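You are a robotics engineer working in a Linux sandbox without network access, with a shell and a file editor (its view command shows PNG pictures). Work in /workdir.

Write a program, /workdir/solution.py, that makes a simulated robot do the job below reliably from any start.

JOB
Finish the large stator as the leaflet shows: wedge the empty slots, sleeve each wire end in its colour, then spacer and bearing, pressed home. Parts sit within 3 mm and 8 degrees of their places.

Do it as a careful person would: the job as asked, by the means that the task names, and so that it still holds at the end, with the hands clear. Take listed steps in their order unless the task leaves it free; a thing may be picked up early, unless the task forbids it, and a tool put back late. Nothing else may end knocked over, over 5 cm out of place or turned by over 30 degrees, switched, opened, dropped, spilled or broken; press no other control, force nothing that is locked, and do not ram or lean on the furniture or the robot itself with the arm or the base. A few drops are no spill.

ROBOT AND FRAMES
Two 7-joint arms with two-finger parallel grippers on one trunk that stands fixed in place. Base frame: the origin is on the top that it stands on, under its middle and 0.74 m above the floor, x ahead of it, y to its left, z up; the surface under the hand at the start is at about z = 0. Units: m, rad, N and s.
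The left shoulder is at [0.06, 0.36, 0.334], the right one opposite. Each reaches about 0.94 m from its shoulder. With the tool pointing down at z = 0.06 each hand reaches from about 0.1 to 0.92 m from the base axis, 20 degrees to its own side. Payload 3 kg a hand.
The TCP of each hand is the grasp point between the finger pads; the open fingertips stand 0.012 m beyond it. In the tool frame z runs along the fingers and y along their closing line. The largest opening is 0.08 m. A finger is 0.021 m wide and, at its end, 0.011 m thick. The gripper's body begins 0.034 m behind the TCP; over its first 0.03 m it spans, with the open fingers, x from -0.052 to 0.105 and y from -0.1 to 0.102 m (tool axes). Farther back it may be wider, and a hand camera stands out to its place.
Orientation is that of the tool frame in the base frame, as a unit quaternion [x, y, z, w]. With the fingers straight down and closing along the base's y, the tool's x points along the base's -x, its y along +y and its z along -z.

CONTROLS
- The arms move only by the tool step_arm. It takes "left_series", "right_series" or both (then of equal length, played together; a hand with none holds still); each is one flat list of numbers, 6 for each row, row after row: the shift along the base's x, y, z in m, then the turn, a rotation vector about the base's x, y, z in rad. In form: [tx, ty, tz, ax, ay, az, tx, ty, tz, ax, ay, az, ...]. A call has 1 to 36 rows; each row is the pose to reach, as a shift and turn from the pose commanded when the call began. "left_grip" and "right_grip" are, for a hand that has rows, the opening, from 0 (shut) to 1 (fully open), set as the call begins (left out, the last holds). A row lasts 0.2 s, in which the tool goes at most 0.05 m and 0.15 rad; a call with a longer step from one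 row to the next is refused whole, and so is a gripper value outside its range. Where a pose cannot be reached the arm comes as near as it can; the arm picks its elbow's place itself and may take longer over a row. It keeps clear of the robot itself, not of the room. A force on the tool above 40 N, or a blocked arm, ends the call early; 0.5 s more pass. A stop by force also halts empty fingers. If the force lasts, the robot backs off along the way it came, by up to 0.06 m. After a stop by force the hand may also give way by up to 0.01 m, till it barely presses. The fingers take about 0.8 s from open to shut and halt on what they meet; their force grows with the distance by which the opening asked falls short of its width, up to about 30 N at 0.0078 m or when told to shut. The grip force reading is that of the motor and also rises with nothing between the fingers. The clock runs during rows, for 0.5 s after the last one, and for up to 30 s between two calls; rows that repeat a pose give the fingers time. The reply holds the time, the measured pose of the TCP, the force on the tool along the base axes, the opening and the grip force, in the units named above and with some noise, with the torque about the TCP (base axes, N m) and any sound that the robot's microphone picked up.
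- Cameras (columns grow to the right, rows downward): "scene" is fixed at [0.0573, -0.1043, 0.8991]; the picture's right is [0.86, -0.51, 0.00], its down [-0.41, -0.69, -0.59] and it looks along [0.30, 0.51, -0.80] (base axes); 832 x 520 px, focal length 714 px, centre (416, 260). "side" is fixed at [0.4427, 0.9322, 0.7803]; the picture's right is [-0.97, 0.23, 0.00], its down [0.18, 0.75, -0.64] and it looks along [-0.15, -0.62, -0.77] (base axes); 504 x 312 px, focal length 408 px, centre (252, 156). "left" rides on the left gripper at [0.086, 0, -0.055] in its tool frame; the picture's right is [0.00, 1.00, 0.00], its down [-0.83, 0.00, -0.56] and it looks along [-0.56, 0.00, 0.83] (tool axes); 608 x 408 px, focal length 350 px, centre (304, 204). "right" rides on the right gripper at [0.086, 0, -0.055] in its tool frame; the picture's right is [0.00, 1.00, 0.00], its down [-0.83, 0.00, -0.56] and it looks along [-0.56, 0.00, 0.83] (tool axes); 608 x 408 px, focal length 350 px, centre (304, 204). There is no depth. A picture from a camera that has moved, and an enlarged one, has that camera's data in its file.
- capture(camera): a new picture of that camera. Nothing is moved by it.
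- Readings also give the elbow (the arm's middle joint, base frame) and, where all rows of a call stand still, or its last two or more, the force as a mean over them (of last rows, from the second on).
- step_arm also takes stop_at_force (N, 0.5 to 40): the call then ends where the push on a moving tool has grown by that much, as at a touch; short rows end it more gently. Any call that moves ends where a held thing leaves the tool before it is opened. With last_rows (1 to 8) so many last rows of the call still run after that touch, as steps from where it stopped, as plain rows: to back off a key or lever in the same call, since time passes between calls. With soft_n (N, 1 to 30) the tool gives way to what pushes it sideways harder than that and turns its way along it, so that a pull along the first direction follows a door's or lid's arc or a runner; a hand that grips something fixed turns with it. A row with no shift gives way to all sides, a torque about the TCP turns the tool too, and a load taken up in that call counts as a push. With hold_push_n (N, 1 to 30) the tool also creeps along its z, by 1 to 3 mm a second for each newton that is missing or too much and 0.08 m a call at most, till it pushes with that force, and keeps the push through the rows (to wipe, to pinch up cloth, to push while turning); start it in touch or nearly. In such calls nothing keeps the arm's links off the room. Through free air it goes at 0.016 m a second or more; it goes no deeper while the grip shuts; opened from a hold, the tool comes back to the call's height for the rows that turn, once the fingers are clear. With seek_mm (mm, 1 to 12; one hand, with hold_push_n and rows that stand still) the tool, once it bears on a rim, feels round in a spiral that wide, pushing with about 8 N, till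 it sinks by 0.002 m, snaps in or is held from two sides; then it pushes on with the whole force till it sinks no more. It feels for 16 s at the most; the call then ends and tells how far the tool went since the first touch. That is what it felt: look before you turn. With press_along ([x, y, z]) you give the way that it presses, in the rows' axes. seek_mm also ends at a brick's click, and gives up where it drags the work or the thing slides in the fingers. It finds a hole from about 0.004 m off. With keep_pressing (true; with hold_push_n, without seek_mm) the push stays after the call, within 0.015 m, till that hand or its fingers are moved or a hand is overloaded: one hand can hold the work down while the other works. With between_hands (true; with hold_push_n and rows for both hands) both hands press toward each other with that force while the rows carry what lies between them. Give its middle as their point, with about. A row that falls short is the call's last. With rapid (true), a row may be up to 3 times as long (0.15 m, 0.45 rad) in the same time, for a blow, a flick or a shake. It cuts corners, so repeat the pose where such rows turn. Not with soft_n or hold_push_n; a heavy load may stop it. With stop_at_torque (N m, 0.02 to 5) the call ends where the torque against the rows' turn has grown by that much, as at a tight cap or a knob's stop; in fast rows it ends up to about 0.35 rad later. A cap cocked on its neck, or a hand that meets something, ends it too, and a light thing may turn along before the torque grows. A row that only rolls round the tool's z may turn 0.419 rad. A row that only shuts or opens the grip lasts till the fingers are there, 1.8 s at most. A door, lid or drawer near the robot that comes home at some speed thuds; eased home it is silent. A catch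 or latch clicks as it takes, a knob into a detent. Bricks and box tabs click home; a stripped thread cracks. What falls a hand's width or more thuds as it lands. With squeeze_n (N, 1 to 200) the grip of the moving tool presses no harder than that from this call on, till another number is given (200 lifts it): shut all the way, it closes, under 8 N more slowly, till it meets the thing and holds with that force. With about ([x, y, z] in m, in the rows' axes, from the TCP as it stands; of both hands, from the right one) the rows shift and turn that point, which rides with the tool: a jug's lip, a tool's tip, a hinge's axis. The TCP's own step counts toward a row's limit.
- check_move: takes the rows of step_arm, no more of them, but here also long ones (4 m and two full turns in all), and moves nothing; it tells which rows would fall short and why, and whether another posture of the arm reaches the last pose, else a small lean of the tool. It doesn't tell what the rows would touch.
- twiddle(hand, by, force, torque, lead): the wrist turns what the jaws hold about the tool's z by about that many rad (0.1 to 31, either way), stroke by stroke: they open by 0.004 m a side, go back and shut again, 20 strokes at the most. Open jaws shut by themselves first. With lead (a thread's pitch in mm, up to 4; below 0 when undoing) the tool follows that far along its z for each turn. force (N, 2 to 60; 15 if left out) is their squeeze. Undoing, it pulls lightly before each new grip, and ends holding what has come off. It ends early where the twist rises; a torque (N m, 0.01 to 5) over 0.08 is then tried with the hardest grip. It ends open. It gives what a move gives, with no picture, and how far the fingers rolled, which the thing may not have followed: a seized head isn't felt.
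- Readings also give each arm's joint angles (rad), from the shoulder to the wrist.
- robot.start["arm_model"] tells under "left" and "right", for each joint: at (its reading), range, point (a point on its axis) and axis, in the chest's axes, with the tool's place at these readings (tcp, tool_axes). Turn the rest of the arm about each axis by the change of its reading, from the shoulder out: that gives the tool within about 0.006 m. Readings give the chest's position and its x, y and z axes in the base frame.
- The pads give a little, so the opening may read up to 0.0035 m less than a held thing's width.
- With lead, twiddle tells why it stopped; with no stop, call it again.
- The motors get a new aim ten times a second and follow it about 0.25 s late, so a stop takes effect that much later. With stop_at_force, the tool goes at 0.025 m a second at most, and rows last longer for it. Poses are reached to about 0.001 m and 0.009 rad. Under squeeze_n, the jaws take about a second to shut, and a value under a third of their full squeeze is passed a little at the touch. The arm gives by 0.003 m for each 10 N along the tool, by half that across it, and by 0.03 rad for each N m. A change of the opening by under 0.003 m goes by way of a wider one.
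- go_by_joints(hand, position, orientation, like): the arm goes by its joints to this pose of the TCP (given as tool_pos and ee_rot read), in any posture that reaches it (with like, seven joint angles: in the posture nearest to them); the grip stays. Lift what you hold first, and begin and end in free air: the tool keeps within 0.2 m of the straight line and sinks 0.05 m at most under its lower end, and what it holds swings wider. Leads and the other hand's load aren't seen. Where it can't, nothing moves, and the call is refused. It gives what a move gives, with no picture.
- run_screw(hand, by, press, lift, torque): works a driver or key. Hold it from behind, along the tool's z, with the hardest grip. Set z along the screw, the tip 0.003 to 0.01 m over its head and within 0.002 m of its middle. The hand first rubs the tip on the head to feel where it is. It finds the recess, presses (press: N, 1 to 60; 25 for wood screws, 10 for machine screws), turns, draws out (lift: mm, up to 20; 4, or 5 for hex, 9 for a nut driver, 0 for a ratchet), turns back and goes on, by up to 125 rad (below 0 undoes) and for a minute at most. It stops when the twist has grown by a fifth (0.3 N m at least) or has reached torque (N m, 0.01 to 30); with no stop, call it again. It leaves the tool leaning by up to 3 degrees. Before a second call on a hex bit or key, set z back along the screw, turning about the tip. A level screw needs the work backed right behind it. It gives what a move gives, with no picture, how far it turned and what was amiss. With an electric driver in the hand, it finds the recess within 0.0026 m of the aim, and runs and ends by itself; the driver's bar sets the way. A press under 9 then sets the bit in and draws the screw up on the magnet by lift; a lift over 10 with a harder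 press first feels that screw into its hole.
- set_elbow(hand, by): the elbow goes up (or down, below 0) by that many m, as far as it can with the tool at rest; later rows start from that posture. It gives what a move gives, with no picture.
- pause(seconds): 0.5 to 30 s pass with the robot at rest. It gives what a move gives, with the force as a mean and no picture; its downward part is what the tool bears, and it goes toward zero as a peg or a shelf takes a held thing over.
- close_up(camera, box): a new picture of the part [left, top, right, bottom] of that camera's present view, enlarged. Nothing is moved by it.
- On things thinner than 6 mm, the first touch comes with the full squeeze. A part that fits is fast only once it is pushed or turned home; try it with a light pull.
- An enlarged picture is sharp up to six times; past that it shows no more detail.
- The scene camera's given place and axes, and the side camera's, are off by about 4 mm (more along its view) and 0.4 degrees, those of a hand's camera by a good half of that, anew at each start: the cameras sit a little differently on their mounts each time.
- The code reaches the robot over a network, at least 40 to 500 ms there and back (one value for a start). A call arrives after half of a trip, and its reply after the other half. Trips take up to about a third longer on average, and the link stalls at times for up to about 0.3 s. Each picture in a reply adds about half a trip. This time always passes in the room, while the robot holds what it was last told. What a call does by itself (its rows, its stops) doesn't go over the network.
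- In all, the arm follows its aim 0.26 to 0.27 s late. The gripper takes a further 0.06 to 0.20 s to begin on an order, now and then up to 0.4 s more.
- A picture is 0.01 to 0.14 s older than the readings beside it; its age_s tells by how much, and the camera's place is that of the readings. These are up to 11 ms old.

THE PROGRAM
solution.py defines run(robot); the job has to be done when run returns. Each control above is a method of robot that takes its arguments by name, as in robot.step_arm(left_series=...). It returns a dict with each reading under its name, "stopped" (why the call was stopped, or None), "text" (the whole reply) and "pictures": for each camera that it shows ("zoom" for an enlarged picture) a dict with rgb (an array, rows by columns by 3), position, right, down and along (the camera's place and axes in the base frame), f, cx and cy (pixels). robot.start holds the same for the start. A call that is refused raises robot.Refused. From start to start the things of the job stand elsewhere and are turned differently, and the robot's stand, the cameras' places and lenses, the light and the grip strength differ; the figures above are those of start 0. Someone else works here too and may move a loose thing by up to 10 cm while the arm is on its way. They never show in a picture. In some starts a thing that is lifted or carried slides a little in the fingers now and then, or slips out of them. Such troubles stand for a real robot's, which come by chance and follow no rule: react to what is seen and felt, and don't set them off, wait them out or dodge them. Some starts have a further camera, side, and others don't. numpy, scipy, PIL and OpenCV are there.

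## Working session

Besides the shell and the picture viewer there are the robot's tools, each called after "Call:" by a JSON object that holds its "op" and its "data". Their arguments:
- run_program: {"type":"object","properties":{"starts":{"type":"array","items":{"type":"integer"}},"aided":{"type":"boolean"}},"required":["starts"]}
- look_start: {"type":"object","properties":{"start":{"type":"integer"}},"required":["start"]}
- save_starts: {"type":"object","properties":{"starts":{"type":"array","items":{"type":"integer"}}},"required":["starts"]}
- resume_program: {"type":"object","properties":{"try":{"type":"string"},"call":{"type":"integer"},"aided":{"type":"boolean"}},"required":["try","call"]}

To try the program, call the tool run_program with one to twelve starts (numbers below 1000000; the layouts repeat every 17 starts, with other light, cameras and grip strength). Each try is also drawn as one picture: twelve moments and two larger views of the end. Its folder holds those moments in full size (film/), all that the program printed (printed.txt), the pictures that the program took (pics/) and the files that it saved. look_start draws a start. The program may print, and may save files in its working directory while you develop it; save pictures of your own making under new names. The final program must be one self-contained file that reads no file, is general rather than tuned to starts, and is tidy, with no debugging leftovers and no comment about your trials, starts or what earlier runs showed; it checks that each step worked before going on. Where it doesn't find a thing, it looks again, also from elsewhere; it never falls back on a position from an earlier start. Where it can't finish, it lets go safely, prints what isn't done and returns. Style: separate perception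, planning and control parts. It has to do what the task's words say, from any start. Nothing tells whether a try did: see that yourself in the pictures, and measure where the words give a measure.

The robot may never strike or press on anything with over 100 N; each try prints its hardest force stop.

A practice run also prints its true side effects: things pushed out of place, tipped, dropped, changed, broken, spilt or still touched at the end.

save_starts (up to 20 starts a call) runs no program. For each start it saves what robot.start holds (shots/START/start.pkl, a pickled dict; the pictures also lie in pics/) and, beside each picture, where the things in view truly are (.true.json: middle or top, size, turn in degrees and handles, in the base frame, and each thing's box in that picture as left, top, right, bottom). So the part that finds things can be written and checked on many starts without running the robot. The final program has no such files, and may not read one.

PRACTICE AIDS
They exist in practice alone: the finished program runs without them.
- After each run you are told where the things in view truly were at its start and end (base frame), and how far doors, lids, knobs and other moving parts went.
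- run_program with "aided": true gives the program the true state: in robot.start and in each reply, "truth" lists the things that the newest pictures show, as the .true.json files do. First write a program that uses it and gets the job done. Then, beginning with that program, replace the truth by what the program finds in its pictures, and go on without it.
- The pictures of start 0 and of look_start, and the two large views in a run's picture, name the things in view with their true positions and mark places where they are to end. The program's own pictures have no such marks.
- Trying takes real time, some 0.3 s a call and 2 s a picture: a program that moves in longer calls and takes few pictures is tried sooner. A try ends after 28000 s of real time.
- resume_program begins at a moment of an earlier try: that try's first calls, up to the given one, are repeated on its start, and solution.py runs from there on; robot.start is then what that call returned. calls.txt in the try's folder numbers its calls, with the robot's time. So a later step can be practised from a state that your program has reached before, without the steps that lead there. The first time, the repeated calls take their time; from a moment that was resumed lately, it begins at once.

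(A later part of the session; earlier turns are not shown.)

```bash
cd /workdir; cat src/25_measure.py; cat src/90_debug.py; cat dev/b.sh dev/final.sh dev/lf.sh
```

```text
def calibrate(pictures, stator):
    """The stator's pose and the camera's mount, from pictures of the stator from several sides."""
    edges = stator_edges()
    stator = shift(z=-stator[2, 3]) @ stator
    sigma = np.array([10 * MM, 10 * MM, FIXED, FIXED, FIXED, 5 * DEG] + [3 * MM] * 3 + [0.3 * DEG] * 3)

    def model(numbers, picture):
        picture.camera = picture.given @ nudge(numbers[6:])
        return placed(stator @ nudge(numbers), edges)

    rough = [search_level({picture: edges[::2]}, stator, 9 * MM, 0.75 * MM, span(3 * DEG, 1.5 * DEG))[1]
             for picture in pictures]
    seen = [picture.project(carried(frame, edges[::10, :3])) for picture, frame in zip(pictures, rough)]

    def gaps(numbers):
        points = [model(numbers, picture)[::10, :3] for picture in pictures]
        return np.concatenate([(picture.project(at) - pixels).ravel() / picture.scale(at).mean() / (3 * MM)
                               for picture, at, pixels in zip(pictures, points, seen)] + [numbers / sigma])

    numbers = least_squares(gaps, np.zeros(12), x_scale=sigma, loss='soft_l1').x
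    numbers = fit_edges(pictures, model, sigma, np.array([2, 1.5, 1, 0.7, 0.5, 0.4]) * MM, numbers)
    score = min(edge_score(picture, model(numbers, picture)) for picture in pictures)
    log('calibrate',(numbers*1e3).round(2),[round(float(edge_score(p, model(numbers, p))),2) for p in pictures]) #DBG
    if score < GOOD_STATOR:
        raise Setback('the stator is not where it was seen')
    return stator @ nudge(numbers), nudge(numbers[6:])


def measure_stator(picture, stator):
    """The stator's pose from close by."""
    edges = stator_edges()
    edges = edges[picture.shows(placed(stator, edges)[:, :3], 8)]
    if len(edges) < 40:
        raise Setback('the stator is out of view')
    _, frame = search_level({picture: edges[::2]}, stator, 6 * MM, 0.75 * MM, span(4 * DEG, 2 * DEG))
    score, frame = refine({picture: edges}, frame, [MM, MM, 0.5 * MM, FIXED, FIXED, DEG])
    log('  stator',round(score,2),((frame-stator)[:3,3]*1e3).round(2),round(frame[2,3]*1e3,2),(rotation_between(stator,frame)/DEG).round(2)[2]) #DBG
    show('stator',picture,placed(frame,edges)) #DBG
    if score < GOOD_STATOR:
        raise Setback('the stator is not where it was seen')
    return frame


def along_sight(picture, point, aside, reach, step):
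    """Shifts of a point: level ones, and up and down the picture's line of sight."""
    sight = point - picture.camera[:3, 3]
    offsets = grid(span(aside, step), span(aside, step), span(reach, step))
    return offsets + offsets[:, 2:] * [sight[0] / sight[2], sight[1] / sight[2], 0]


def measure_part(pictures, part):
    """The pose of a part that is about to be gripped.  With a second picture its height is measured too."""
    shape, frame, depth, first = part.shape, part.pose, part.plain, len(pictures) == 1
    views = views_of(pictures, shape, frame, depth)
    if first:
        yaws = span(6 * DEG, 3 * DEG) if shape is WEDGE or not part.upright else (0.0,)
        _, frame = search_level(views, frame, 7 * MM, 0.35 * MM, yaws)
    else:
        offsets = along_sight(pictures[0], frame[:3, 3], 0.5 * MM, 4 * MM, 0.5 * MM)
        _, frame = search_shifts(views, frame, offsets, 0.3 * MM)
    if part.upright:
        turns = [FIXED] * 3 if shape in RINGS else [DEG, DEG, 2 * DEG if shape is WEDGE else FIXED]
    else:
        turns = np.where(np.abs(frame[2, :3]) > 0.7, 2 * DEG, FIXED)
    score, frame = refine(views_of(pictures, shape, frame, depth), frame, [MM, MM, 0.05 * MM if first else MM, *turns])
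    share = colour_share(pictures[0], Part(shape, part.colour, frame))
    log('  part',part.colour,round(score,2),round(share,2),((frame-part.pose)[:3,3]*1e3).round(2),(rotation_between(part.pose,frame)/DEG).round(2)) #DBG
    show('part',pictures[-1],placed(frame,views_of(pictures,shape,frame,depth)[pictures[-1]])) #DBG
    if score * (1 + share) / 2 < 0.35:
        raise Setback('the part is not where it was seen')
    return frame


def ends_of(part):
    """The part's pose, and for a wedge that lies also the pose with its ends changed over."""
    flips = (0, np.pi) if part.shape is WEDGE and not part.upright else (0,)
    return [part.middle @ turn(y=flip) @ shift(z=part.shape.length / 2) for flip in flips]


def fit_level(pictures, part):
    """The part fitted to the pictures by shifting and turning it on the ground."""
    frame = part.pose
    turns = np.where(np.abs(frame[2, :3]) > 0.7, 4 * DEG, FIXED) * [1, 1, 1 if part.shape is WEDGE else FIXED]
    _, frame = refine(views_of(pictures, part.shape, frame, part.plain), frame, [2 * MM, 2 * MM, FIXED, *turns])
    return replace(part, pose=frame)


def rate_guess(picture, guess):
    """The (score, part) that fits best when a guess is shifted and turned on the ground."""
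    shape, fits = guess.shape, []
    yaws = span(3, 1) * (30 if guess.upright and shape is not WEDGE else 5) * DEG
    offsets = grid(span(7 * MM, MM), span(7 * MM, MM), [0.0])
    for end in ends_of(guess):
        trials = [yawed(end @ shift(z=-shape.length / 2), yaw) @ shift(z=shape.length / 2) for yaw in yaws]
        _, frame = best(search_shifts(views_of([picture], shape, trial, guess.plain), trial, offsets, 0.6 * MM)
                        for trial in trials)
        fits.append(fit_level([picture], replace(guess, pose=frame)))
    return best((likeness([picture], part), part) for part in fits)


def measure_loose(pictures, scene, seat, centre, reach, before=()):
    """The (score, part) for a seat's part that has fallen within reach of the centre, seen from several sides.

    What the pictures from before show as well does not count.
    """
    def rating(part):
        return likeness(pictures, part) - likeness(before, part)

    shape, fits = seat.shape, []
    sigma = [2 * MM, 2 * MM, 2 * MM, 10 * DEG, 10 * DEG, 15 * DEG if shape is WEDGE else FIXED]
    for guess in guess_anyhow(pictures, shape, seat.colour, centre, reach, before)[:8]:
        for frame in ends_of(guess):
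            for reaches in ((2.5, 2, 1.5), (1.2, 0.8, 0.6, 0.4)):
                _, frame = refine(views_of(pictures, shape, frame, guess.plain), frame, sigma, np.array(reaches) * MM)
            fits.append(replace(guess, pose=frame))
    score, part = best((rating(part), part) for part in fits)
    settled = fit_level(pictures, scene.laid_down(part, part.pose))
    log('  loose',len(pictures),seat.colour,round(score,2),'settled',round(rating(settled),2),part.middle[:3,3].round(4),'axis',part.pose[:3,2].round(2),'y',part.pose[:3,1].round(2)) #DBG
    [show('loose',p,placed(part.pose,e)) for p,e in list(views_of(pictures,shape,part.pose).items())[-2:]] #DBG
    if rating(settled) > 0.9 * score:
        return score, settled
    aloft = box_round(part.levelled, shape)[:, 2].min() > scene.ground(part.middle[:3, 3]) + 2.5 * MM
    if part.pose[:3, 2] @ part.levelled[:3, 2] < np.cos(8 * DEG) or (aloft and not part.upright):
        return score, replace(part, leaning=True)
    return score, replace(part, pose=part.levelled)


def measure_held(picture, tool, shape, held, opening, touched):
    """How a part that sat like this in the tool sits there now.

    Between the fingers it can slide along its length and, at a touch, swing about the line between the pads.
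    """
    pivot = shift(*carried(held, np.array([0, 0, -min(5 * MM, shape.length / 2)])))

    def moved(slide, swing, aside=0.0, lean=0.0):
        return pivot @ shift(y=aside) @ turn(lean, swing) @ np.linalg.inv(pivot) @ held @ shift(z=slide)

    def edges_at(trial):
        edges = views_of([picture], shape, tool @ trial)[picture]
        _, y, z = carried(trial, edges[:, :3]).T
        return edges[(z > 18 * MM) | (np.abs(y) < opening / 2 - 0.4 * MM)]      # the pads hide the rest

    def fitted(slide, swing):
        edges = edges_at(moved(slide, swing))
        step = fit_edges([picture], lambda numbers, _: placed(tool @ moved(*numbers + [slide, swing, 0, 0]), edges),
                         [0.3 * MM, 2 * DEG, 0.4 * MM, 0.5 * DEG], np.array([1.0, 0.8, 0.6, 0.4]) * MM)
        found = moved(*step + [slide, swing, 0, 0])
        return edge_score(picture, placed(tool @ found, edges)), found

    slides, trials = np.arange(-6, 1, 0.4) * MM, []
    for swing in span((30 if touched else 2) * DEG, DEG):
        frame = tool @ moved(0, swing)
        scores = picture.edge_scores(placed(frame, edges_at(moved(0, swing))), slides[:, None] * frame[:3, 2], 0.2 * MM)
        trials.append((scores.max(), (slides[scores.argmax()], swing)))
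    unchanged, changed = fitted(0.0, 0.0), fitted(*best(trials)[1])
    score, found = best([unchanged, (min(changed[0] - 0.12, changed[0] / 1.3), changed[1])])
    log('  held',shape.name,touched,*[(round(s,2),((f-held)[:3,3]*1e3).round(2),(rotation_between(held,f)/DEG).round(1)) for s,f in(unchanged,changed)]) #DBG
    show('held',picture,placed(tool@found,edges_at(found))) #DBG
    if score < 0.2:
        raise Setback('the part is not seen in the fingers')
    return found


def find_seats(pictures, stator):
    """The seats in the order of the job, with each wire's colour read from its collar."""
    def share(colour, angle):
        points = carried(stator @ turn(z=angle), arc((SLEEVE.radius, 0, COLLAR_TOP), 4 * MM)[:, :3])
        return sum(picture.is_colour(colour, points).mean() for picture in pictures)

    shares = {colour: [share(colour, angle) for angle in WIRE_ANGLES] for colour in SLEEVE_COLOURS}
    log('collars',{c:np.round(s,1).tolist() for c,s in shares.items()}) #DBG
    colours = max(permutations(SLEEVE_COLOURS), key=lambda order: sum(shares[c][k] for k, c in enumerate(order)))
    return ([Seat(WEDGE, 'white', angle) for angle in SLOT_ANGLES[::3]]
            + [Seat(SLEEVE, colour, angle) for colour, angle in zip(colours, WIRE_ANGLES)]
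            + [Seat(SPACER, 'brass', 0.0), Seat(BEARING, 'steel', 0.0)])


def seat_state(pictures, stator, seat):
    """What the pictures show of a seat.  Whether a ring is home cannot be seen."""
    shape, candidates = seat.shape, []
    play = grid(span(0.6 * MM, 0.3 * MM), span(0.6 * MM, 0.3 * MM), [0.0])
    for top in np.arange(shape.home, shape.entry + shape.length - MM, 0.5 * MM):
        frame = seat.pose(stator, top)
        views = views_of(pictures, shape, frame, min(top - shape.entry, WEDGE.length))
        share = np.mean([colour_share(picture, Part(shape, seat.colour, frame)) for picture in pictures])
        score = share * search_shifts(views, frame, play, 0.15 * MM)[0]
        candidates.append((score, 'home' if top < shape.home + 1.2 * MM else 'on'))
    score, state = best((score * (1 if state == 'home' else 0.8), state) for score, state in candidates)
    log('  seat',seat,round(score,2),state) #DBG
    if score < (0.45 if shape is WEDGE else 0.2):
        return 'empty'
    return 'on' if shape in RINGS else state




from PIL import Image as _Image
_count=[0]
np.set_printoptions(suppress=True,precision=3,linewidth=200,legacy='1.25')
def show(name,picture,edges):
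    im=np.clip(picture.rgb,0,255).astype(np.uint8)
    for u in picture.project(edges[:,:3]): cv2.circle(im,tuple(int(v) for v in np.round(np.clip(u,-1e4,1e4)*8)),8,(0,255,0),-1,cv2.LINE_AA,3)
    _count[0]+=1; _Image.fromarray(im).save('d%03d_%s.jpg'%(_count[0],name),quality=90)
def log(*a):
    with open('log.txt','a') as f: print(*a,file=f)

def things_of(reply):
    T=reply.get('truth') or []
    return T.get('things',[]) if isinstance(T,dict) else T
def true_held(reply,frame,part):
    mid=carried(frame,np.array([0,0,-part.shape.length/2]))
    for t in things_of(reply):
        if part.shape.name in t['name'] and np.linalg.norm(mid-t['centre'])<.02 and 'rack' not in t['name']:
            log('    TRUE-est',((t['centre']-mid)*1e3).round(1),'tilt',t.get('tilt'),'est tilt',round(np.arccos(min(1,frame[2,2]))/DEG,1))
def truth(robot,scene):
    for t in things_of(robot.capture(camera='scene')):
        if any(k in t['name'] for k in('wedge','sleeve','spacer','shielded','large stator')) and (t.get('tilt') or 'rack' in t['name']): log('    T',t['name'],t['centre'],t['yaw'],t['tilt'])
def log_plan(tag,seat,t,job):
    log(tag,seat,t.pick.hand,round(t.cost,2),'tilt',round(np.arcsin(t.pick.low[2,0])/DEG),round(np.arcsin(t.place.low[2,0])/DEG),'w',round(t.grip.width*1e3),'side' if t.grip.hover else '','t',job.arm.reply['time'])
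DROPS={}
_rng=[None]
def maybe_drop(job,part):
    if DROPS.get(part.colour,0)<=0 or job.transfer.place.low[2,3]<.06: return
    if part.colour=='white' and job.tries[job.seat]>1: return
    DROPS[part.colour]-=1; HIDE.add(part.colour); job.withdraw()
    arm=job.arm
    if _rng[0] is None: _rng[0]=np.random.default_rng(int(abs(job.robot.start['pictures']['left']['rgb'].sum()))%100000)
    route=job.planner.route(arm.hand,arm.posture,job.transfer.place.posture,hand_boxes(arm.width,arm.load))
    f=_rng[0].uniform(.05,.8)*len(route)
    for stop in route[:int(f)]: arm.hop(stop)
    arm.hop(arm.posture+(route[int(f)]-arm.posture)*(f%1))
    log('FORCED DROP',part.colour,arm.pose[:3,3])
    arm.let_go(.05); arm.grip(.05); truth(job.robot,job.scene)
    raise Slip('forced')
import pickle as _pickle, copy as _copy
def _plain(o):
    if isinstance(o,Picture): return dict(_kind='Picture',**dict(o.__dict__,rgb=np.round(o.rgb).clip(0,255).astype(np.uint8),tensors={}))
    if isinstance(o,Shape): return dict(_kind='Shape',name=o.name)
    if isinstance(o,(Part,Seat,Scene)): return dict(_kind=type(o).__name__,**{k:_plain(v) for k,v in o.__dict__.items()})
    if isinstance(o,list): return [_plain(v) for v in o]
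    return o
def record(tag,reply,**kw):
    with open('r%03d_%s.pkl'%(_count[0]+1,tag),'wb') as f: _pickle.dump(dict({k:_plain(v) for k,v in kw.items()},truth=things_of(reply)),f)

HIDE=set()
def only_seats(keep):
    """keep: wedge angles in degrees and colours"""
    global order_seats,find_racks
    fs,fr,ins=order_seats,find_racks,Job.insert
    order_seats=lambda p,s:[x for k,x in enumerate(fs(p,s)) if (k if x.shape is WEDGE else x.colour) in keep]
    def racks(p,s):
        r,parts=fr(p,s); return r,[replace(x,colour='hidden') if x.colour in HIDE else x for x in parts]
    find_racks=racks
    def insert(self,seat): ins(self,seat); HIDE.clear()
    Job.insert=insert
def stress():
    global run
    _run=run
    def run(robot):
        r=np.random.default_rng(int(robot.start['pictures']['scene']['rgb'].sum())%100000)
        c=str(r.choice(SLEEVE_COLOURS)); ring=str(r.choice(['brass','brass','steel']))
        DROPS.update({'white':1,c:1,ring:1}); only_seats({3,c,'brass',ring}); log('STRESS',DROPS)
        _run(robot)
def drop_survey():
    global run
    def run(robot):
        job=Job(robot); rng=np.random.default_rng(int(robot.start['pictures']['scene']['rgb'].sum())%100000)
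        for arm in job.arms.values(): arm.rise(CLEAR_HEIGHT)
        job.survey(); scene=job.scene
        for seat in scene.seats:
            try:
                parts=[p for p in scene.parts if p.colour==seat.colour]
                t=plan_transfer(job.planner,parts,seat,job.arm.hand) if parts else None
                if t is None: continue
                job.take(t); arm=job.arm
                route=job.planner.route(arm.hand,arm.posture,t.place.posture,hand_boxes(arm.width,arm.load))
                if route is None: job.back_off(); continue
                way=np.array([arm.posture]+route); L=np.r_[0,np.cumsum(np.abs(np.diff(way,axis=0)).max(1))]; f=rng.uniform(0,1.05); f=min(f,.999)*L[-1]
                k=np.searchsorted(L,f)-1
                for stop in route[:k]: arm.hop(stop)
                arm.hop(way[k]+(way[k+1]-way[k])*(f-L[k])/(L[k+1]-L[k]))
                log('DROP',seat.colour,round(f/L[-1],2),arm.pose[:3,3]); arm.let_go(.05)
            except (Setback,robot.Refused) as e:
                log('SETBACK',e); job.arm.load=None; job.withdraw()
        for picture in job.overviews():
            record('fallen',job.arm.last,picture=picture,scene=scene); show('fallen',picture,np.zeros((0,6)))
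        pictures=job.pictures_of(job.stator_outline(),(0.21,0.21))
        record('onstator',job.arm.last,pictures=pictures,scene=scene)
def turn_test():
    only_seats({'brass','steel'}); press=Job.press; n=[0]
    def skip(self,seat):
        if seat.shape is BEARING:
            n[0]+=1
            if n[0]==1: return log('PRESS SKIPPED')
        press(self,seat)
    Job.press=skip
#!/bin/bash
# dev/b.sh [python lines appended]
cd /workdir; cat src/*.py > solution.py; for a in "$@"; do echo "$a" >> solution.py; done; python3 -m py_compile solution.py && echo built
#!/bin/bash
cd /workdir; cat src/[0-8]*.py | grep -v '#DBG' | python3 -c "import sys; print(sys.stdin.read().rstrip())" > solution.py; python3 -m py_compile solution.py && echo built final && wc -l solution.py
#!/bin/bash
# filtered full log: dev/lf.sh run [extra exclude]
grep -v -E "^  seat |^  stator |^collars|^stator score|^calibrate|^survey|lying\?|loose 1|T .* rack${2:+|$2}" /workdir/runs/$1/log.txt | sed 's/array//g; s/stopped in row/row/; s/the commanded pose.*one//; s/  */ /g; s/\[ /[/g; s/ ,/,/g; s/ \]/]/g' | cut -c1-${W:-170}
```

```bash
cd /workdir; cat src/10_picture.py; cat dev/t_plan.py dev/t_turn.py dev/two.sh
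```

```text
# ==========================================================================
# Perception: pictures, colours and edges
# ==========================================================================

# Limits of log(red / green) and log(blue / green) in white light.
TINTS = {
    'table': ((-0.40, -0.36), (-0.07, -0.02)),
    'wood': ((0.10, -0.72), (0.46, -0.26)),
    'copper': ((0.42, -0.70), (0.95, -0.08)),
    'brass': ((-0.15, -1.80), (0.40, -0.36)),
    'steel': ((-0.08, -0.16), (0.20, 0.14)),
    'white': ((-0.08, -0.27), (0.22, 0.14)),
    'black': ((-0.15, -0.32), (0.30, 0.20)),
    'red': ((0.72, -0.90), (4.00, 0.40)),
    'yellow': ((-0.05, -4.00), (0.50, -0.76)),
    'blue': ((-3.00, 0.24), (0.16, 3.00)),
}
TABLE_TINT = np.array([-0.18, -0.19])
GLARE = 225


def camera_pose(data):
    axes = np.array([data['right'], data['down'], data['along']]).T
    return pose(data['position'], Rotation.from_matrix(axes).as_matrix())


def tint_of(rgb):
    level = np.log(np.maximum(rgb, 0) + 4)
    return level[..., [0, 2]] - level[..., [1]]


class Picture:
    """A picture with its camera.  The mount corrects the camera's given pose."""

    def __init__(self, data, mount=np.eye(4), cast=np.zeros(2)):
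        self.rgb = cv2.GaussianBlur(np.asarray(data['rgb'], np.float32), (0, 0), 0.8)
        self.given = camera_pose(data)
        self.camera = self.given @ mount
        self.focal = data['f']
        self.centre = np.array([data['cx'], data['cy']]) - 0.5
        self.cast = cast
        self.brightness = np.median(self.rgb[::8, ::8].max(-1))
        self.tensors = {}

    def project(self, points):
        local = (points - self.camera[:3, 3]) @ self.camera[:3, :3]
        return self.centre + self.focal * local[..., :2] / np.maximum(local[..., 2:], MM)

    def scale(self, points):
        """Pixels per metre at these points."""
        return self.focal / np.maximum((points - self.camera[:3, 3]) @ self.camera[:3, 2], MM)

    def shows(self, points, border=2):
        pixels = self.project(points)
        return ((pixels >= border) & (pixels < np.array(self.rgb.shape[1::-1]) - border)).all(-1)

    def sample(self, image, points):
        pixels = np.atleast_2d(self.project(points)).astype(np.float32)
        pixels = pixels.reshape(-1, *pixels.shape[-2:])
        values = cv2.remap(image, pixels[..., 0], pixels[..., 1], cv2.INTER_LINEAR)
        return values.reshape(points.shape[:-1] + image.shape[2:])

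    def balance(self):
        """Take the colour cast from the green table, which fills most of an overview."""
        tint = tint_of(self.rgb[::4, ::4]).reshape(-1, 2)
        green = (tint < [-0.03, 0.03]).all(1)
        self.cast = np.median(tint[green if green.any() else ~green], 0) - TABLE_TINT

    def is_colour(self, colour, points):
        """For each point, 1 where the picture shows this colour there, else 0."""
        rgb = self.sample(self.rgb, points)
        tint, (low, high) = tint_of(rgb) - self.cast, TINTS[colour]
        found = ((tint > low) & (tint < high)).all(-1)
        if colour == 'black':
            level = rgb.max(-1) / self.brightness
            found = (found & (level < 0.72)) | ((level < 0.3) & (np.abs(tint) < 0.4).all(-1))
        if colour in ('white', 'steel'):
            found = (found & (rgb.max(-1) > 0.5 * self.brightness)) | (rgb.min(-1) > GLARE)
        if colour == 'brass':
            found |= rgb[..., :2].min(-1) > 0.8 * GLARE
        return (found & self.shows(points)).astype(np.float32)

    def normals(self, edges):
        pixels = self.project(edges[:, :3])
        along = self.project(edges[:, :3] + 0.1 * MM * edges[:, 3:]) - pixels
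        along /= np.linalg.norm(along, axis=1, keepdims=True) + 1e-12
        return pixels, along, along[:, ::-1] * [-1, 1]

    def tensor(self, blur):
        """The products of the picture's gradients, blurred over that many pixels."""
        if blur not in self.tensors:
            gx, gy = cv2.Sobel(self.rgb, -1, 1, 0) / 8, cv2.Sobel(self.rgb, -1, 0, 1) / 8
            products = np.dstack([(gx * gx).sum(2), (gx * gy).sum(2), (gy * gy).sum(2)])
            self.tensors[blur] = cv2.GaussianBlur(products, (0, 0), blur)
        return self.tensors[blur]

    def edge_scores(self, edges, offsets, blur):
        """How well the picture's edges run along the model's, from -1 to 1, at each offset."""
        tensor = self.tensor(max(0.7, round(2 * blur * np.median(self.scale(edges[:, :3]))) / 2))
        nx, ny = self.normals(edges)[2].T
        xx, xy, yy = np.moveaxis(self.sample(tensor, edges[None, :, :3] + offsets[:, None]), -1, 0)
        across = xx * nx * nx + 2 * xy * nx * ny + yy * ny * ny
        return ((2 * across - xx - yy) / (xx + yy + 20)).mean(1)

    def find_edges(self, edges, reach):
        """The strongest edge across each model edge: which were found, their pixels and normals."""
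        pixels, along, across = self.normals(edges)
        radius = np.ceil(np.clip(reach * np.median(self.scale(edges[:, :3])), 2, 60))
        steps, profile = span(radius + 1, 0.5), 0
        for aside in (-1.5, 0, 1.5):
            at = (pixels[:, None] + steps[:, None] * across[:, None] + aside * along[:, None]).astype(np.float32)
            profile = profile + cv2.remap(self.rgb, at[..., 0], at[..., 1], cv2.INTER_CUBIC) / 3
        slope = np.linalg.norm(profile[:, 2:] - profile[:, :-2], axis=2)
        peak = slope.argmax(1)
        inner = np.clip(peak, 1, slope.shape[1] - 2)
        before, top, after = (slope[np.arange(len(peak)), inner + k] for k in (-1, 0, 1))
        offset = steps[inner + 1] + 0.25 * (before - after) / np.minimum(before - 2 * top + after, -1e-6)
        found = self.shows(edges[:, :3], radius + 3) & (peak == inner) & (top > 4)
        return found, (pixels + offset[:, None] * across)[found], across[found]


# Edge models are rows of a point and the edge's direction there.

def line(start, end, count=6):
    start, end = np.array(start, float), np.array(end, float)
    points = start + np.linspace(0.15, 0.85, count)[:, None] * (end - start)
    return np.c_[points, np.tile((end - start) / np.linalg.norm(end - start), (count, 1))]


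def arc(centre, radius, count=24, first=0.0, last=2 * np.pi):
    angle = np.linspace(first, last, count, endpoint=False)
    cos, sin, zero = np.cos(angle), np.sin(angle), np.zeros(count)
    return np.c_[np.array(centre) + radius * np.c_[cos, sin, zero], -sin, cos, zero]


def rectangle(x, half_x, half_y, z):
    return np.vstack([line((x + s * half_x, -half_y, z), (x + s * half_x, half_y, z)) for s in (-1, 1)]
                     + [line((x - half_x, s * half_y, z), (x + half_x, s * half_y, z), 3) for s in (-1, 1)])


def placed(frame, edges):
    return np.c_[carried(frame, edges[:, :3]), edges[:, 3:] @ frame[:3, :3].T]


def stator_edges():
    """The rim, the wedges that it comes with, the liners of the other slots, and the collars."""
    rim = arc((0, 0, RIM_TOP), STATOR_RADIUS, 8, 5 * DEG, 28 * DEG)
    wedge = rectangle(WEDGE.radius, 1.62 * MM, 5.8 * MM, WEDGE.home)
    slit = [line((58.5 * MM, y, RIM_TOP), (62 * MM, y, RIM_TOP), 3) for y in (-1.46 * MM, 1.46 * MM)]
    liner = np.vstack([rectangle(52.1 * MM, 1.5 * MM, 6.17 * MM, WEDGE.entry)] + slit)
    collar = arc((SLEEVE.radius, 0, COLLAR_TOP), 4.97 * MM)
    return np.vstack([placed(turn(z=a), np.vstack([rim, wedge if k % 3 else liner]))
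                      for k, a in enumerate(SLOT_ANGLES)] + [placed(turn(z=a), collar) for a in WIRE_ANGLES])


def wedge_edges(eye, depth):
    """The outline of a wedge as seen from the eye (in its frame).  Where it is sunk in, its top counts too."""
    x, y = WEDGE.thickness / 2, WEDGE.width / 2
    corners = grid([-x, x], [-y, y], [0, -min(depth, WEDGE.length - WEDGE.bevel)])
    if depth == WEDGE.length:
        corners = np.vstack([corners, grid([-0.65 * MM, 0.65 * MM], [-4.2 * MM, 4.2 * MM], [-depth])])
    sight = (corners - eye) @ np.linalg.svd([corners.mean(0) - eye])[2].T
    flat = np.float32(sight[:, 1:] / sight[:, :1] * np.linalg.norm(eye))
    hull = cv2.convexHull(flat, returnPoints=False).ravel()
    sides = [(a, b) for a, b in zip(hull, np.roll(hull, 1)) if depth == WEDGE.length or corners[a, 2] != corners[b, 2]]
    edges = [line(corners[a], corners[b], int(np.clip(np.linalg.norm(flat[a] - flat[b]) / MM, 2, 12)))
             for a, b in sides]
    return np.vstack(edges if depth == WEDGE.length else edges + [rectangle(0, x, y, 0)])


def tube_edges(shape, eye):
    """The edges of a sleeve or ring that show from the eye (in its frame)."""
    outer, inner, bevel = shape.width / 2, shape.bore / 2, shape.bevel
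    off_axis, near = np.linalg.norm(eye[:2]), np.arctan2(eye[1], eye[0])
    aside = np.arccos(outer / max(off_axis, 1.01 * outer))
    front, back = (near - aside, near + aside), (near + aside, near - aside + 2 * np.pi)
    inset = bevel * (eye[2] < off_axis)      # seen from low down, the flat faces hide the bevels
    edges = [arc((0, 0, -bevel), outer, 18, *front),
             arc((0, 0, bevel - inset - shape.length), outer - inset, 14, *front)]
    if eye[2] > 0:
        edges += [arc((0, 0, inset - bevel), outer - inset, 18, *back),
                  arc((0, 0, inset - bevel), inner + inset, 12, *front), arc((0, 0, -bevel), inner, 12, *back)]
    count = int(np.clip(shape.length / outer * 3, 4, 16))
    flanks = [(outer * np.cos(angle), outer * np.sin(angle)) for angle in front]
    return np.vstack(edges + [line((*flank, -bevel), (*flank, bevel - shape.length), count) for flank in flanks])


def edge_score(picture, edges):
    return picture.edge_scores(edges, np.zeros((1, 3)), 0.15 * MM)[0]


def fit_edges(pictures, model, sigma, reaches, first=0.0):
    """The numbers, with a prior of that sigma about zero, that lay model(numbers, picture) on the edges."""
    sigma = np.asarray(sigma)
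    numbers = np.zeros(len(sigma)) + first
    for reach in reaches:
        targets = [picture.find_edges(model(numbers, picture), reach) for picture in pictures]

        def gaps(trial):
            result = []
            for picture, (found, pixels, across) in zip(pictures, targets):
                points = model(trial, picture)[found, :3]
                result.append(((picture.project(points) - pixels) * across).sum(1) / picture.scale(points))
            return np.concatenate(result)

        gap = gaps(numbers)
        slopes = np.array([(gaps(numbers + 1e-5 * unit) - gap) / 1e-5 for unit in np.eye(len(sigma))]).T
        step = np.zeros(len(sigma))
        for _ in range(8):
            left = gap + slopes @ step
            weight = 1 / (1 + (left / max(reach / 5, 0.08 * MM)) ** 2) / (0.2 * MM) ** 2
            step -= np.linalg.solve(slopes.T @ (slopes * weight[:, None]) + np.diag(sigma ** -2),
                                    slopes.T @ (weight * left) + (numbers + step) / sigma ** 2)
        numbers = numbers + step
    return numbers


# Views map pictures to the edges, in a thing's own frame, that each should show of it.

def views_of(pictures, shape, frame, depth=WEDGE.length):
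    """The edges that a part at this pose would show in each picture.  A wedge shows down to that depth."""
    eyes = {picture: carried(np.linalg.inv(frame), picture.camera[:3, 3]) for picture in pictures}
    return {picture: wedge_edges(eye, depth) if shape is WEDGE else tube_edges(shape, eye)
            for picture, eye in eyes.items()}


def best(candidates):
    """Of (score, thing) pairs, the one with the highest score."""
    return max(candidates, key=lambda candidate: candidate[0])


def search_shifts(views, frame, offsets, blur):
    """The best (score, pose) among these shifts of the frame."""
    scores = np.mean([picture.edge_scores(placed(frame, edges), offsets, blur) for picture, edges in views.items()], 0)
    return scores.max(), shift(*offsets[scores.argmax()]) @ frame


def search_level(views, frame, reach, step, yaws=(0.0,)):
    """The best (score, pose) among level shifts and turns of the frame."""
    offsets = grid(span(reach, step), span(reach, step), [0.0])
    return best(search_shifts(views, yawed(frame, yaw), offsets, 0.4 * step) for yaw in yaws)


def refine(views, frame, sigma, reaches=(1.2 * MM, 0.8 * MM, 0.5 * MM, 0.4 * MM)):
    """The (score, pose) after a fit with these priors: for shifts in the base's axes, and turns in the frame's."""
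    def moved(numbers):
        return shift(*numbers[:3]) @ frame @ turn(*numbers[3:])

    def model(numbers, picture):
        return placed(moved(numbers), views[picture])

    fitted = moved(fit_edges(list(views), model, sigma, reaches))
    return np.mean([edge_score(picture, placed(fitted, edges)) for picture, edges in views.items()]), fitted


exec(open('/workdir/dev/lib.py').read())
EXTRA={1:dict(st=(.36,.47),lf=(.598,.408,-88)),12:dict(st=(.36,.47),lf=(.5975,.49,-90))}
def scene_of(i):
    T=layout(i); sc=Scene()
    for t in T:
        c=t['centre']; n=t['name']; f=shift(c[0],c[1])
        if n=='large stator': sc.stator=f
        if n=='stator leaflet': sc.leaflet=f@turn(z=(t['yaw']+90)*DEG)@shift(-.0965)
        if n=='slot wedge': sc.parts.append(Part(WEDGE,'white',f@turn(z=t['yaw']*DEG)@shift(z=.034)))
        if n.endswith(' sleeve'): sc.parts.append(Part(SLEEVE,n.split()[0],f@turn(z=t['yaw']*DEG)@shift(z=.046)))
        if n=='brass spacer': sc.parts.append(Part(SPACER,'brass',f@shift(z=.012)))
        if n=='shielded bearing': sc.parts.append(Part(BEARING,'steel',f@shift(z=.010)))
    for sh in(WEDGE,SLEEVE):
        P=[p for p in sc.parts if p.shape is sh]; m=np.mean([p.pose[:3,3] for p in P],0); sc.racks.append(pose([m[0],m[1],0],P[0].pose[:3,:3]))
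    if i in EXTRA:
        sc.stator=shift(*EXTRA[i]['st']); l=EXTRA[i]['lf']; sc.leaflet=shift(*l[:2])@turn(z=(l[2]+90)*DEG)@shift(-.0965)
    sc.seats=[Seat(WEDGE,'white',a*DEG) for a in(180,0,90,270)]+[Seat(SLEEVE,c,a) for c,a in zip(SLEEVE_COLOURS,WIRE_ANGLES)]+[Seat(SPACER,'brass',0),Seat(BEARING,'steel',0)]
    P=grid(span(.25,.05),span(.25,.05),[0.])+sc.stator[:3,3]; ob=obstacles_of(sc)
    sc.spots=[pose(p) for p in P[(cdist(P[:,:2],ob[:,:2])-ob[:,3]).min(1)>.05] if p[0]>.18 and p[0]<.52]
    return sc
def desc(s):
    R=s.low[:3,:3]; return '%4.0f/%3.0f'%(np.arctan2(-R[0,1],R[1,1])/DEG,np.arcsin(R[2,0])/DEG)
if __name__=='__main__':
  for i in map(int,sys.argv[1:]):
    sc=scene_of(i); st=start(i); pl=Planner(st,sc); t=time.time()
    q=pl.postures; q.update(left=np.array([0,-.7,0,2.5,0,1.2,0]),right=PARKED['right']); act='left'; sc.seats.insert(2,sc.seats.pop(0)); sc.seats=order_seats(pl,sc.seats); s=str([round(x.angle/DEG) for x in sc.seats[:4]])
    class R: start=st
    cam=Arm(R,'left',pl).camera; s+=' S'+''.join(str(len(pl.strokes('left',[pose(p,[[0,1,0],[1,0,0],[0,0,-1]])@np.linalg.inv(cam)],.08,shortest=0))) for p in SURVEY_PLACES)
    for seat in sc.seats:
      for again in range(2):
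        P=[p for p in sc.parts if p.colour==seat.colour]
        if not P: break
        b=plan_transfer(pl,P,seat,act); rel=b is None
        if rel: b=plan_relocation(pl,P[0],seat,act)
        if not b: s+=' %s:NONE'%seat.colour; sc.parts.remove(P[0]); break
        if b.pick.hand!=act: s+=' park%d'%len(pl.route(act,q[act],PARKED[act],hand_boxes(.02)) or []); q[act]=PARKED[act]
        act=b.pick.hand; w=b.grip.width; r1=pl.route(act,q[act],b.pick.posture,hand_boxes(w+.01)); sc.parts.remove(b.part); r2=pl.route(act,b.pick.posture,b.place.posture,hand_boxes(w,box_round(b.grip.held,seat.shape,.004))); q[act]=b.place.posture
        s+=' %s%s:%s%s%s %.1f %s%s%s'%('REL'*rel,seat.colour[:3],act[0].upper(),desc(b.pick).split('/')[1].strip(),'t' if w<.004 else '',b.cost,len(r1 or []),len(r2 or []),'s'*int(b.pick.high[2,3]<.17)+'S'*int(b.place.high[2,3]<.17))
        if not rel: break
        sc.parts.append(Part(seat.shape,seat.colour,shift(z=-HOVER)@b.place.low@b.grip.held))
      seat.state='home'
      if seat.shape in RINGS:
        p=plan_press(pl,seat,act); s+=' p%s'%('NONE' if p is None else p.hand[0]+desc(p).split('/')[1].strip()+' %.1f'%p.cost)
    print(i,s,'%.0fs'%(time.time()-t),flush=True)
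exec(open('/workdir/dev/t_plan.py').read().split("if __name__")[0])
for i in [0,1,3,5,7,12,2,6,8,15][int(sys.argv[1])::2]:
    sc=scene_of(i); pl=Planner(start(i),sc); pl.postures.update(left=np.array([0,-.7,0,2.5,0,1.2,0]),right=PARKED['right']); t0=time.time()
    for s in sc.seats: s.state='home'
    sc.parts=[]; seat=sc.seats[-1]; part=Part(BEARING,'steel',seat.pose(sc.stator,BEARING.home))
    t=plan_turnover(pl,part,'left')
    if t is None: print(i,None,'%.0fs'%(time.time()-t0)); continue
    f=t.place.low@t.grip.held; r=pl.route(t.pick.hand,t.pick.posture,t.place.posture,hand_boxes(.032,box_round(t.grip.held,BEARING,.004)))
    print(i,t.pick.hand,desc(t.pick),desc(t.place),'z of part',f[:3,2],'bottom',box_round(f,BEARING)[:,2].min().round(3),'cost %.1f'%t.cost,len(r or []),'%.0fs'%(time.time()-t0),flush=True)
#!/bin/bash
# run a script on both CPUs with first arg 0/1
f=$1; shift
OMP_NUM_THREADS=1 timeout 570 python3 $f 0 "$@" > /tmp/t0.txt 2>&1 & OMP_NUM_THREADS=1 timeout 570 python3 $f 1 "$@" > /tmp/t1.txt 2>&1; wait; cat /tmp/t0.txt /tmp/t1.txt
```

```bash
cd /workdir; W=200 dev/lf.sh 046_start6 '^  part|^  held|pose-aim|TRUE-est|^  pick err|^  width|^  entry|^  down' | head -120
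```

```text
 brass spacer left 1.09 tilt 6 6 w 22 t 47.8
press brass spacer 0.02 True False tilt 0
 steel bearing left 0.47 tilt 0 0 w 32 t 139.6
PRESS SKIPPED
TURN OVER steel bearing left 2.38 tilt -37 48 w 32 t 179.1
 put err [0.27 -0.34 -4.04] [0.6 -0.5 0.7]
 T shielded bearing [0.112, -0.132, 0.016] 90.0 90
 regrip 0.0305
 T shielded bearing [0.11, -0.13, 0.02] 112.0 138
 T shielded bearing [0.119, -0.13, 0.005] 118.0 180
SETBACK steel bearing it has not snapped in t 235.8 tcp [0.124 -0.13 0.179] w 0.0416
 loose 4 steel 0.02 settled -0.01 [0.285 0.161 0.097] axis [-0.76 0.65 -0.09] y [-0.65 -0.76 0.]
 guesses [(0.67, 'U', ([0.118, -0.131])), (0.36, 'L', ([0.246, 0.13])), (0.26, 'L', ([0.591, 0.442])), (0.17, 'L', ([0.122, -0.122]))]
 refused [0.253 -0.169 -0.033 1.909 0.129 1.983 0.237] [1.459 -0.031 -0. 2.556 -0. 0.617 0.063]
 refused [0.81 -0.099 0.031 2.232 0.068 1.3 0.15] [1.459 -0.031 -0. 2.556 -0. 0.617 0.063]
 other posture [0.951 -0.063 0.199 2.389 0.042 0.965 0.105] [1.134 -0.065 0.015 2.394 0.034 0.959 0.106]
 refused [0.951 -0.063 0.199 2.389 0.042 0.965 0.105] [1.459 -0.031 -0. 2.556 -0. 0.617 0.063]
 other posture [1.021 -0.045 0.284 2.468 0.028 0.796 0.08] [1.205 -0.047 0.099 2.472 0.021 0.791 0.084]
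 refused [1.021 -0.045 0.284 2.468 0.028 0.796 0.08] [1.459 -0.031 -0. 2.556 -0. 0.617 0.063]
 other posture [1.056 -0.04 0.325 2.512 0.026 0.705 0.059] [1.24 -0.038 0.142 2.512 0.014 0.707 0.071]
 refused [1.056 -0.04 0.325 2.512 0.026 0.705 0.059] [1.459 -0.031 -0. 2.556 -0. 0.617 0.063]
 other posture [1.075 -0.038 0.347 2.534 0.021 0.661 0.058] [1.257 -0.036 0.162 2.534 0.013 0.661 0.061]
 refused [1.075 -0.038 0.347 2.534 0.021 0.661 0.058] [1.459 -0.031 -0. 2.556 -0. 0.617 0.063]
 other posture [2.775 -0.129 -1.335 2.552 -0.216 0.635 0.222] [1.459 -0.031 -0. 2.556 -0. 0.617 0.063]
 loose 3 steel 0.71 settled 0.71 [0.119 -0.13 0.005] axis [-0. -0. 1.] y [0. 1. 0.]
 T shielded bearing [0.119, -0.13, 0.005] 118.0 180
 steel bearing left 0.65 tilt 0 0 w 32 t 329.4
press steel bearing 0.34 True False tilt 0
TURN OVER steel bearing left 2.34 tilt -37 48 w 32 t 409.8
 put err [-0.27 -0.78 -2.24] [-0.1 -0.5 0.5]
 T shielded bearing [0.115, -0.03, 0.016] -150.0 90
 regrip 0.0306
 T shielded bearing [0.11, -0.031, 0.019] 153.0 42
SETBACK steel bearing it has not snapped in t 464.3 tcp [0.117 -0.041 0.181] w 0.0425
 loose 4 steel 0.01 settled 0.0 [0.288 0.164 0.093] axis [-0.67 0.74 0.06] y [-0.74 -0.67 0.]
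 guesses [(0.75, 'U', ([0.114, -0.038])), (0.38, 'L', ([0.246, 0.13])), (0.33, 'L', ([0.118, -0.032])), (0.28, 'L', ([0.588, 0.444]))]
 refused [1.316 -0.227 0.024 2.78 0.009 0.586 -1.114] [1.432 -0.045 -0. 2.573 -0. 0.614 -3.105]
 refused [1.431 -0.134 -0.047 2.674 -0.007 0.6 -2.101] [1.432 -0.045 -0. 2.573 -0. 0.614 -3.105]
 refused [1.466 -0.087 -0.059 2.62 -0.007 0.613 -2.602] [1.432 -0.045 -0. 2.573 -0. 0.614 -3.105]
 refused [1.466 -0.087 -0.059 2.62 -0.007 0.613 -2.602] [1.449 -0.066 -0.03 2.596 -0.004 0.613 -2.854]
 refused [1.478 -0.066 -0.059 2.595 -0.005 0.616 -2.855] [1.432 -0.045 -0. 2.573 -0. 0.614 -3.105]
 other posture [2.316 -0.07 -0.892 2.567 -0.093 0.623 -3.04] [1.432 -0.045 -0. 2.573 -0. 0.614 -3.105]
 loose 3 steel 0.78 settled 0.78 [0.113 -0.037 0.004] axis [0. -0.01 1.] y [-0.87 0.49 0.01]
 steel bearing left 0.74 tilt -6 -6 w 32 t 555.1
 short [0.114 -0.037 0.18] [0.113 -0.037 0.016] [1.386 -0.145 0.031 2.676 0.152 0.667 -2.185] left hand would fall short: row 3, 4, 5, 6, 7, 8, 9 (row 3: the arm would meet the robot's body; short by 
SETBACK steel bearing the place is out of reach t 569.5 tcp [0.114 -0.037 0.18] w 0.0418
 loose 4 steel 0.03 settled 0.01 [0.344 0.058 0.108] axis [0.65 0.03 0.76] y [-0.02 1. -0.02]
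 guesses [(0.78, 'U', ([0.114, -0.037])), (0.39, 'L', ([0.246, 0.13])), (0.35, 'L', ([0.118, -0.032])), (0.31, 'L', ([0.592, 0.444]))]
 refused [1.309 -0.227 0.031 2.779 0.014 0.592 -1.115] [1.432 -0.046 -0. 2.574 -0. 0.613 -3.106]
 refused [1.424 -0.136 -0.04 2.676 -0.007 0.604 -2.098] [1.432 -0.046 -0. 2.574 -0. 0.613 -3.106]
 refused [1.459 -0.087 -0.052 2.621 -0.009 0.614 -2.599] [1.432 -0.046 -0. 2.574 -0. 0.613 -3.106]
 refused [1.459 -0.087 -0.052 2.621 -0.009 0.614 -2.599] [1.445 -0.067 -0.026 2.598 -0.005 0.614 -2.852]
 other posture [1.635 -0.066 -0.216 2.595 -0.028 0.616 -2.834] [1.445 -0.067 -0.026 2.598 -0.005 0.614 -2.852]
 refused [1.635 -0.066 -0.216 2.595 -0.028 0.616 -2.834] [1.432 -0.046 -0. 2.574 -0. 0.613 -3.106]
 other posture [2.007 -0.054 -0.583 2.576 -0.052 0.613 -3.074] [1.432 -0.046 -0. 2.574 -0. 0.613 -3.106]
 loose 3 steel 0.75 settled 0.76 [0.113 -0.037 0.004] axis [-0.01 0.02 1.] y [-0.87 0.49 -0.01]
 steel bearing left 1.0 tilt -6 -6 w 32 t 658.9
 refused [2.007 -0.054 -0.583 2.576 -0.052 0.613 -3.072] [0.804 -0.178 0.632 2.672 0.315 0.687 -2.299]
 refused [1.393 -0.115 0.038 2.623 0.136 0.651 -2.691] [0.804 -0.178 0.632 2.672 0.315 0.687 -2.299]
 refused [1.393 -0.115 0.038 2.623 0.136 0.651 -2.691] [1.099 -0.146 0.335 2.647 0.225 0.669 -2.495]
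 other posture [1.37 -0.14 0.058 2.651 0.162 0.66 -2.445] [1.099 -0.146 0.335 2.647 0.225 0.669 -2.495]
 refused [1.37 -0.14 0.058 2.651 0.162 0.66 -2.445] [0.804 -0.178 0.632 2.672 0.315 0.687 -2.299]
 refused [1.37 -0.14 0.058 2.651 0.162 0.66 -2.445] [1.087 -0.159 0.345 2.661 0.238 0.674 -2.372]
 other posture [1.358 -0.152 0.07 2.663 0.168 0.667 -2.318] [1.087 -0.159 0.345 2.661 0.238 0.674 -2.372]
 refused [1.358 -0.152 0.07 2.663 0.168 0.667 -2.318] [0.804 -0.178 0.632 2.672 0.315 0.687 -2.299]
 refused [1.358 -0.152 0.07 2.663 0.168 0.667 -2.318] [1.081 -0.165 0.351 2.667 0.241 0.677 -2.309]
 other posture [1.349 -0.157 0.075 2.672 0.166 0.663 -2.253] [1.081 -0.165 0.351 2.667 0.241 0.677 -2.309]
 refused [1.349 -0.157 0.075 2.672 0.166 0.663 -2.253] [0.804 -0.178 0.632 2.672 0.315 0.687 -2.299]
 other posture [1.339 -0.14 0.079 2.677 0.169 0.663 -2.196] [0.804 -0.178 0.632 2.672 0.315 0.687 -2.299]
 short [0.114 -0.037 0.178] [0.113 -0.037 0.016] [1.339 -0.14 0.079 2.677 0.169 0.663 -2.196] left hand would fall short: row 3, 4, 5, 6, 7, 8, 9 (row 3: the arm would meet the robot's body; short by 
SETBACK steel bearing the place is out of reach t 680.2 tcp [0.114 -0.037 0.178] w 0.042
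 loose 4 steel 0.01 settled 0.01 [0.288 0.164 0.094] axis [-0.69 0.72 -0.03] y [-0.72 -0.69 0.]
 guesses [(0.77, 'U', ([0.115, -0.037])), (0.38, 'L', ([0.246, 0.131])), (0.33, 'L', ([0.12, -0.032])), (0.27, 'L', ([0.59, 0.445]))]
 refused [1.3 -0.227 0.038 2.779 0.01 0.59 -1.115] [1.429 -0.046 -0. 2.574 -0. 0.614 -3.108]
 refused [1.415 -0.138 -0.033 2.679 -0.01 0.599 -2.103] [1.429 -0.046 -0. 2.574 -0. 0.614 -3.108]
 refused [1.452 -0.091 -0.047 2.625 -0.009 0.607 -2.602] [1.429 -0.046 -0. 2.574 -0. 0.614 -3.108]
 refused [1.452 -0.091 -0.047 2.625 -0.009 0.607 -2.602] [1.441 -0.068 -0.024 2.599 -0.005 0.61 -2.855]
 refused [1.464 -0.068 -0.047 2.597 -0.007 0.613 -2.854] [1.429 -0.046 -0. 2.574 -0. 0.614 -3.108]
 other posture [1.845 -0.044 -0.422 2.569 -0.033 0.614 -3.087] [1.429 -0.046 -0. 2.574 -0. 0.614 -3.108]
 loose 3 steel 0.71 settled 0.62 [0.115 -0.038 0.004] axis [-0.18 0.09 0.98] y [-0.01 1. -0.09]
RELOCATE steel bearing left 1.33 tilt -9 -9 w 32 t 772.1
 short [0.115 -0.038 0.18] [0.115 -0.038 0.014] [1.419 -0.103 -0.005 2.609 0.093 0.78 -2.77] left hand would fall short: row 3, 4, 5, 6, 7, 8, 9 (row 3: the arm would meet the robot's body; short by 0
SETBACK steel bearing the place is out of reach t 802.6 tcp [0.115 -0.038 0.18] w 0.0418
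 loose 4 steel 0.02 settled -0.0 [0.266 0.101 0.063] axis [-0.74 -0.65 0.18] y [0.66 -0.75 -0.01]
 guesses [(0.66, 'U', ([0.113, -0.037])), (0.38, 'L', ([0.246, 0.131])), (0.31, 'L', ([0.115, -0.031])), (0.3, 'L', ([0.118, -0.032]))]
 refused [1.307 -0.229 0.033 2.78 0.019 0.588 -1.122] [1.433 -0.046 -0. 2.575 -0. 0.613 -3.104]
 refused [1.422 -0.134 -0.038 2.674 -0.002 0.606 -2.107] [1.433 -0.046 -0. 2.575 -0. 0.613 -3.104]
 refused [1.457 -0.089 -0.051 2.621 -0.003 0.616 -2.606] [1.433 -0.046 -0. 2.575 -0. 0.613 -3.104]
 refused [1.457 -0.089 -0.051 2.621 -0.003 0.616 -2.606] [1.445 -0.068 -0.026 2.598 -0.002 0.615 -2.855]
 refused [1.47 -0.063 -0.049 2.592 -0.005 0.62 -2.854] [1.433 -0.046 -0. 2.575 -0. 0.613 -3.104]
 other posture [2.199 -0.061 -0.775 2.573 -0.066 0.614 -3.06] [1.433 -0.046 -0. 2.575 -0. 0.613 -3.104]
 loose 3 steel 0.75 settled 0.75 [0.113 -0.037 0.004] axis [0.01 -0.01 1.] y [-0.87 0.49 0.01]
 steel bearing left 1.62 tilt -12 -12 w 32 t 896.1
 HEARD heard: snap row 13 (left hand): the force on the t 974.9
press steel bearing 0.02 True True tilt 0
END [] t 1017.7
```

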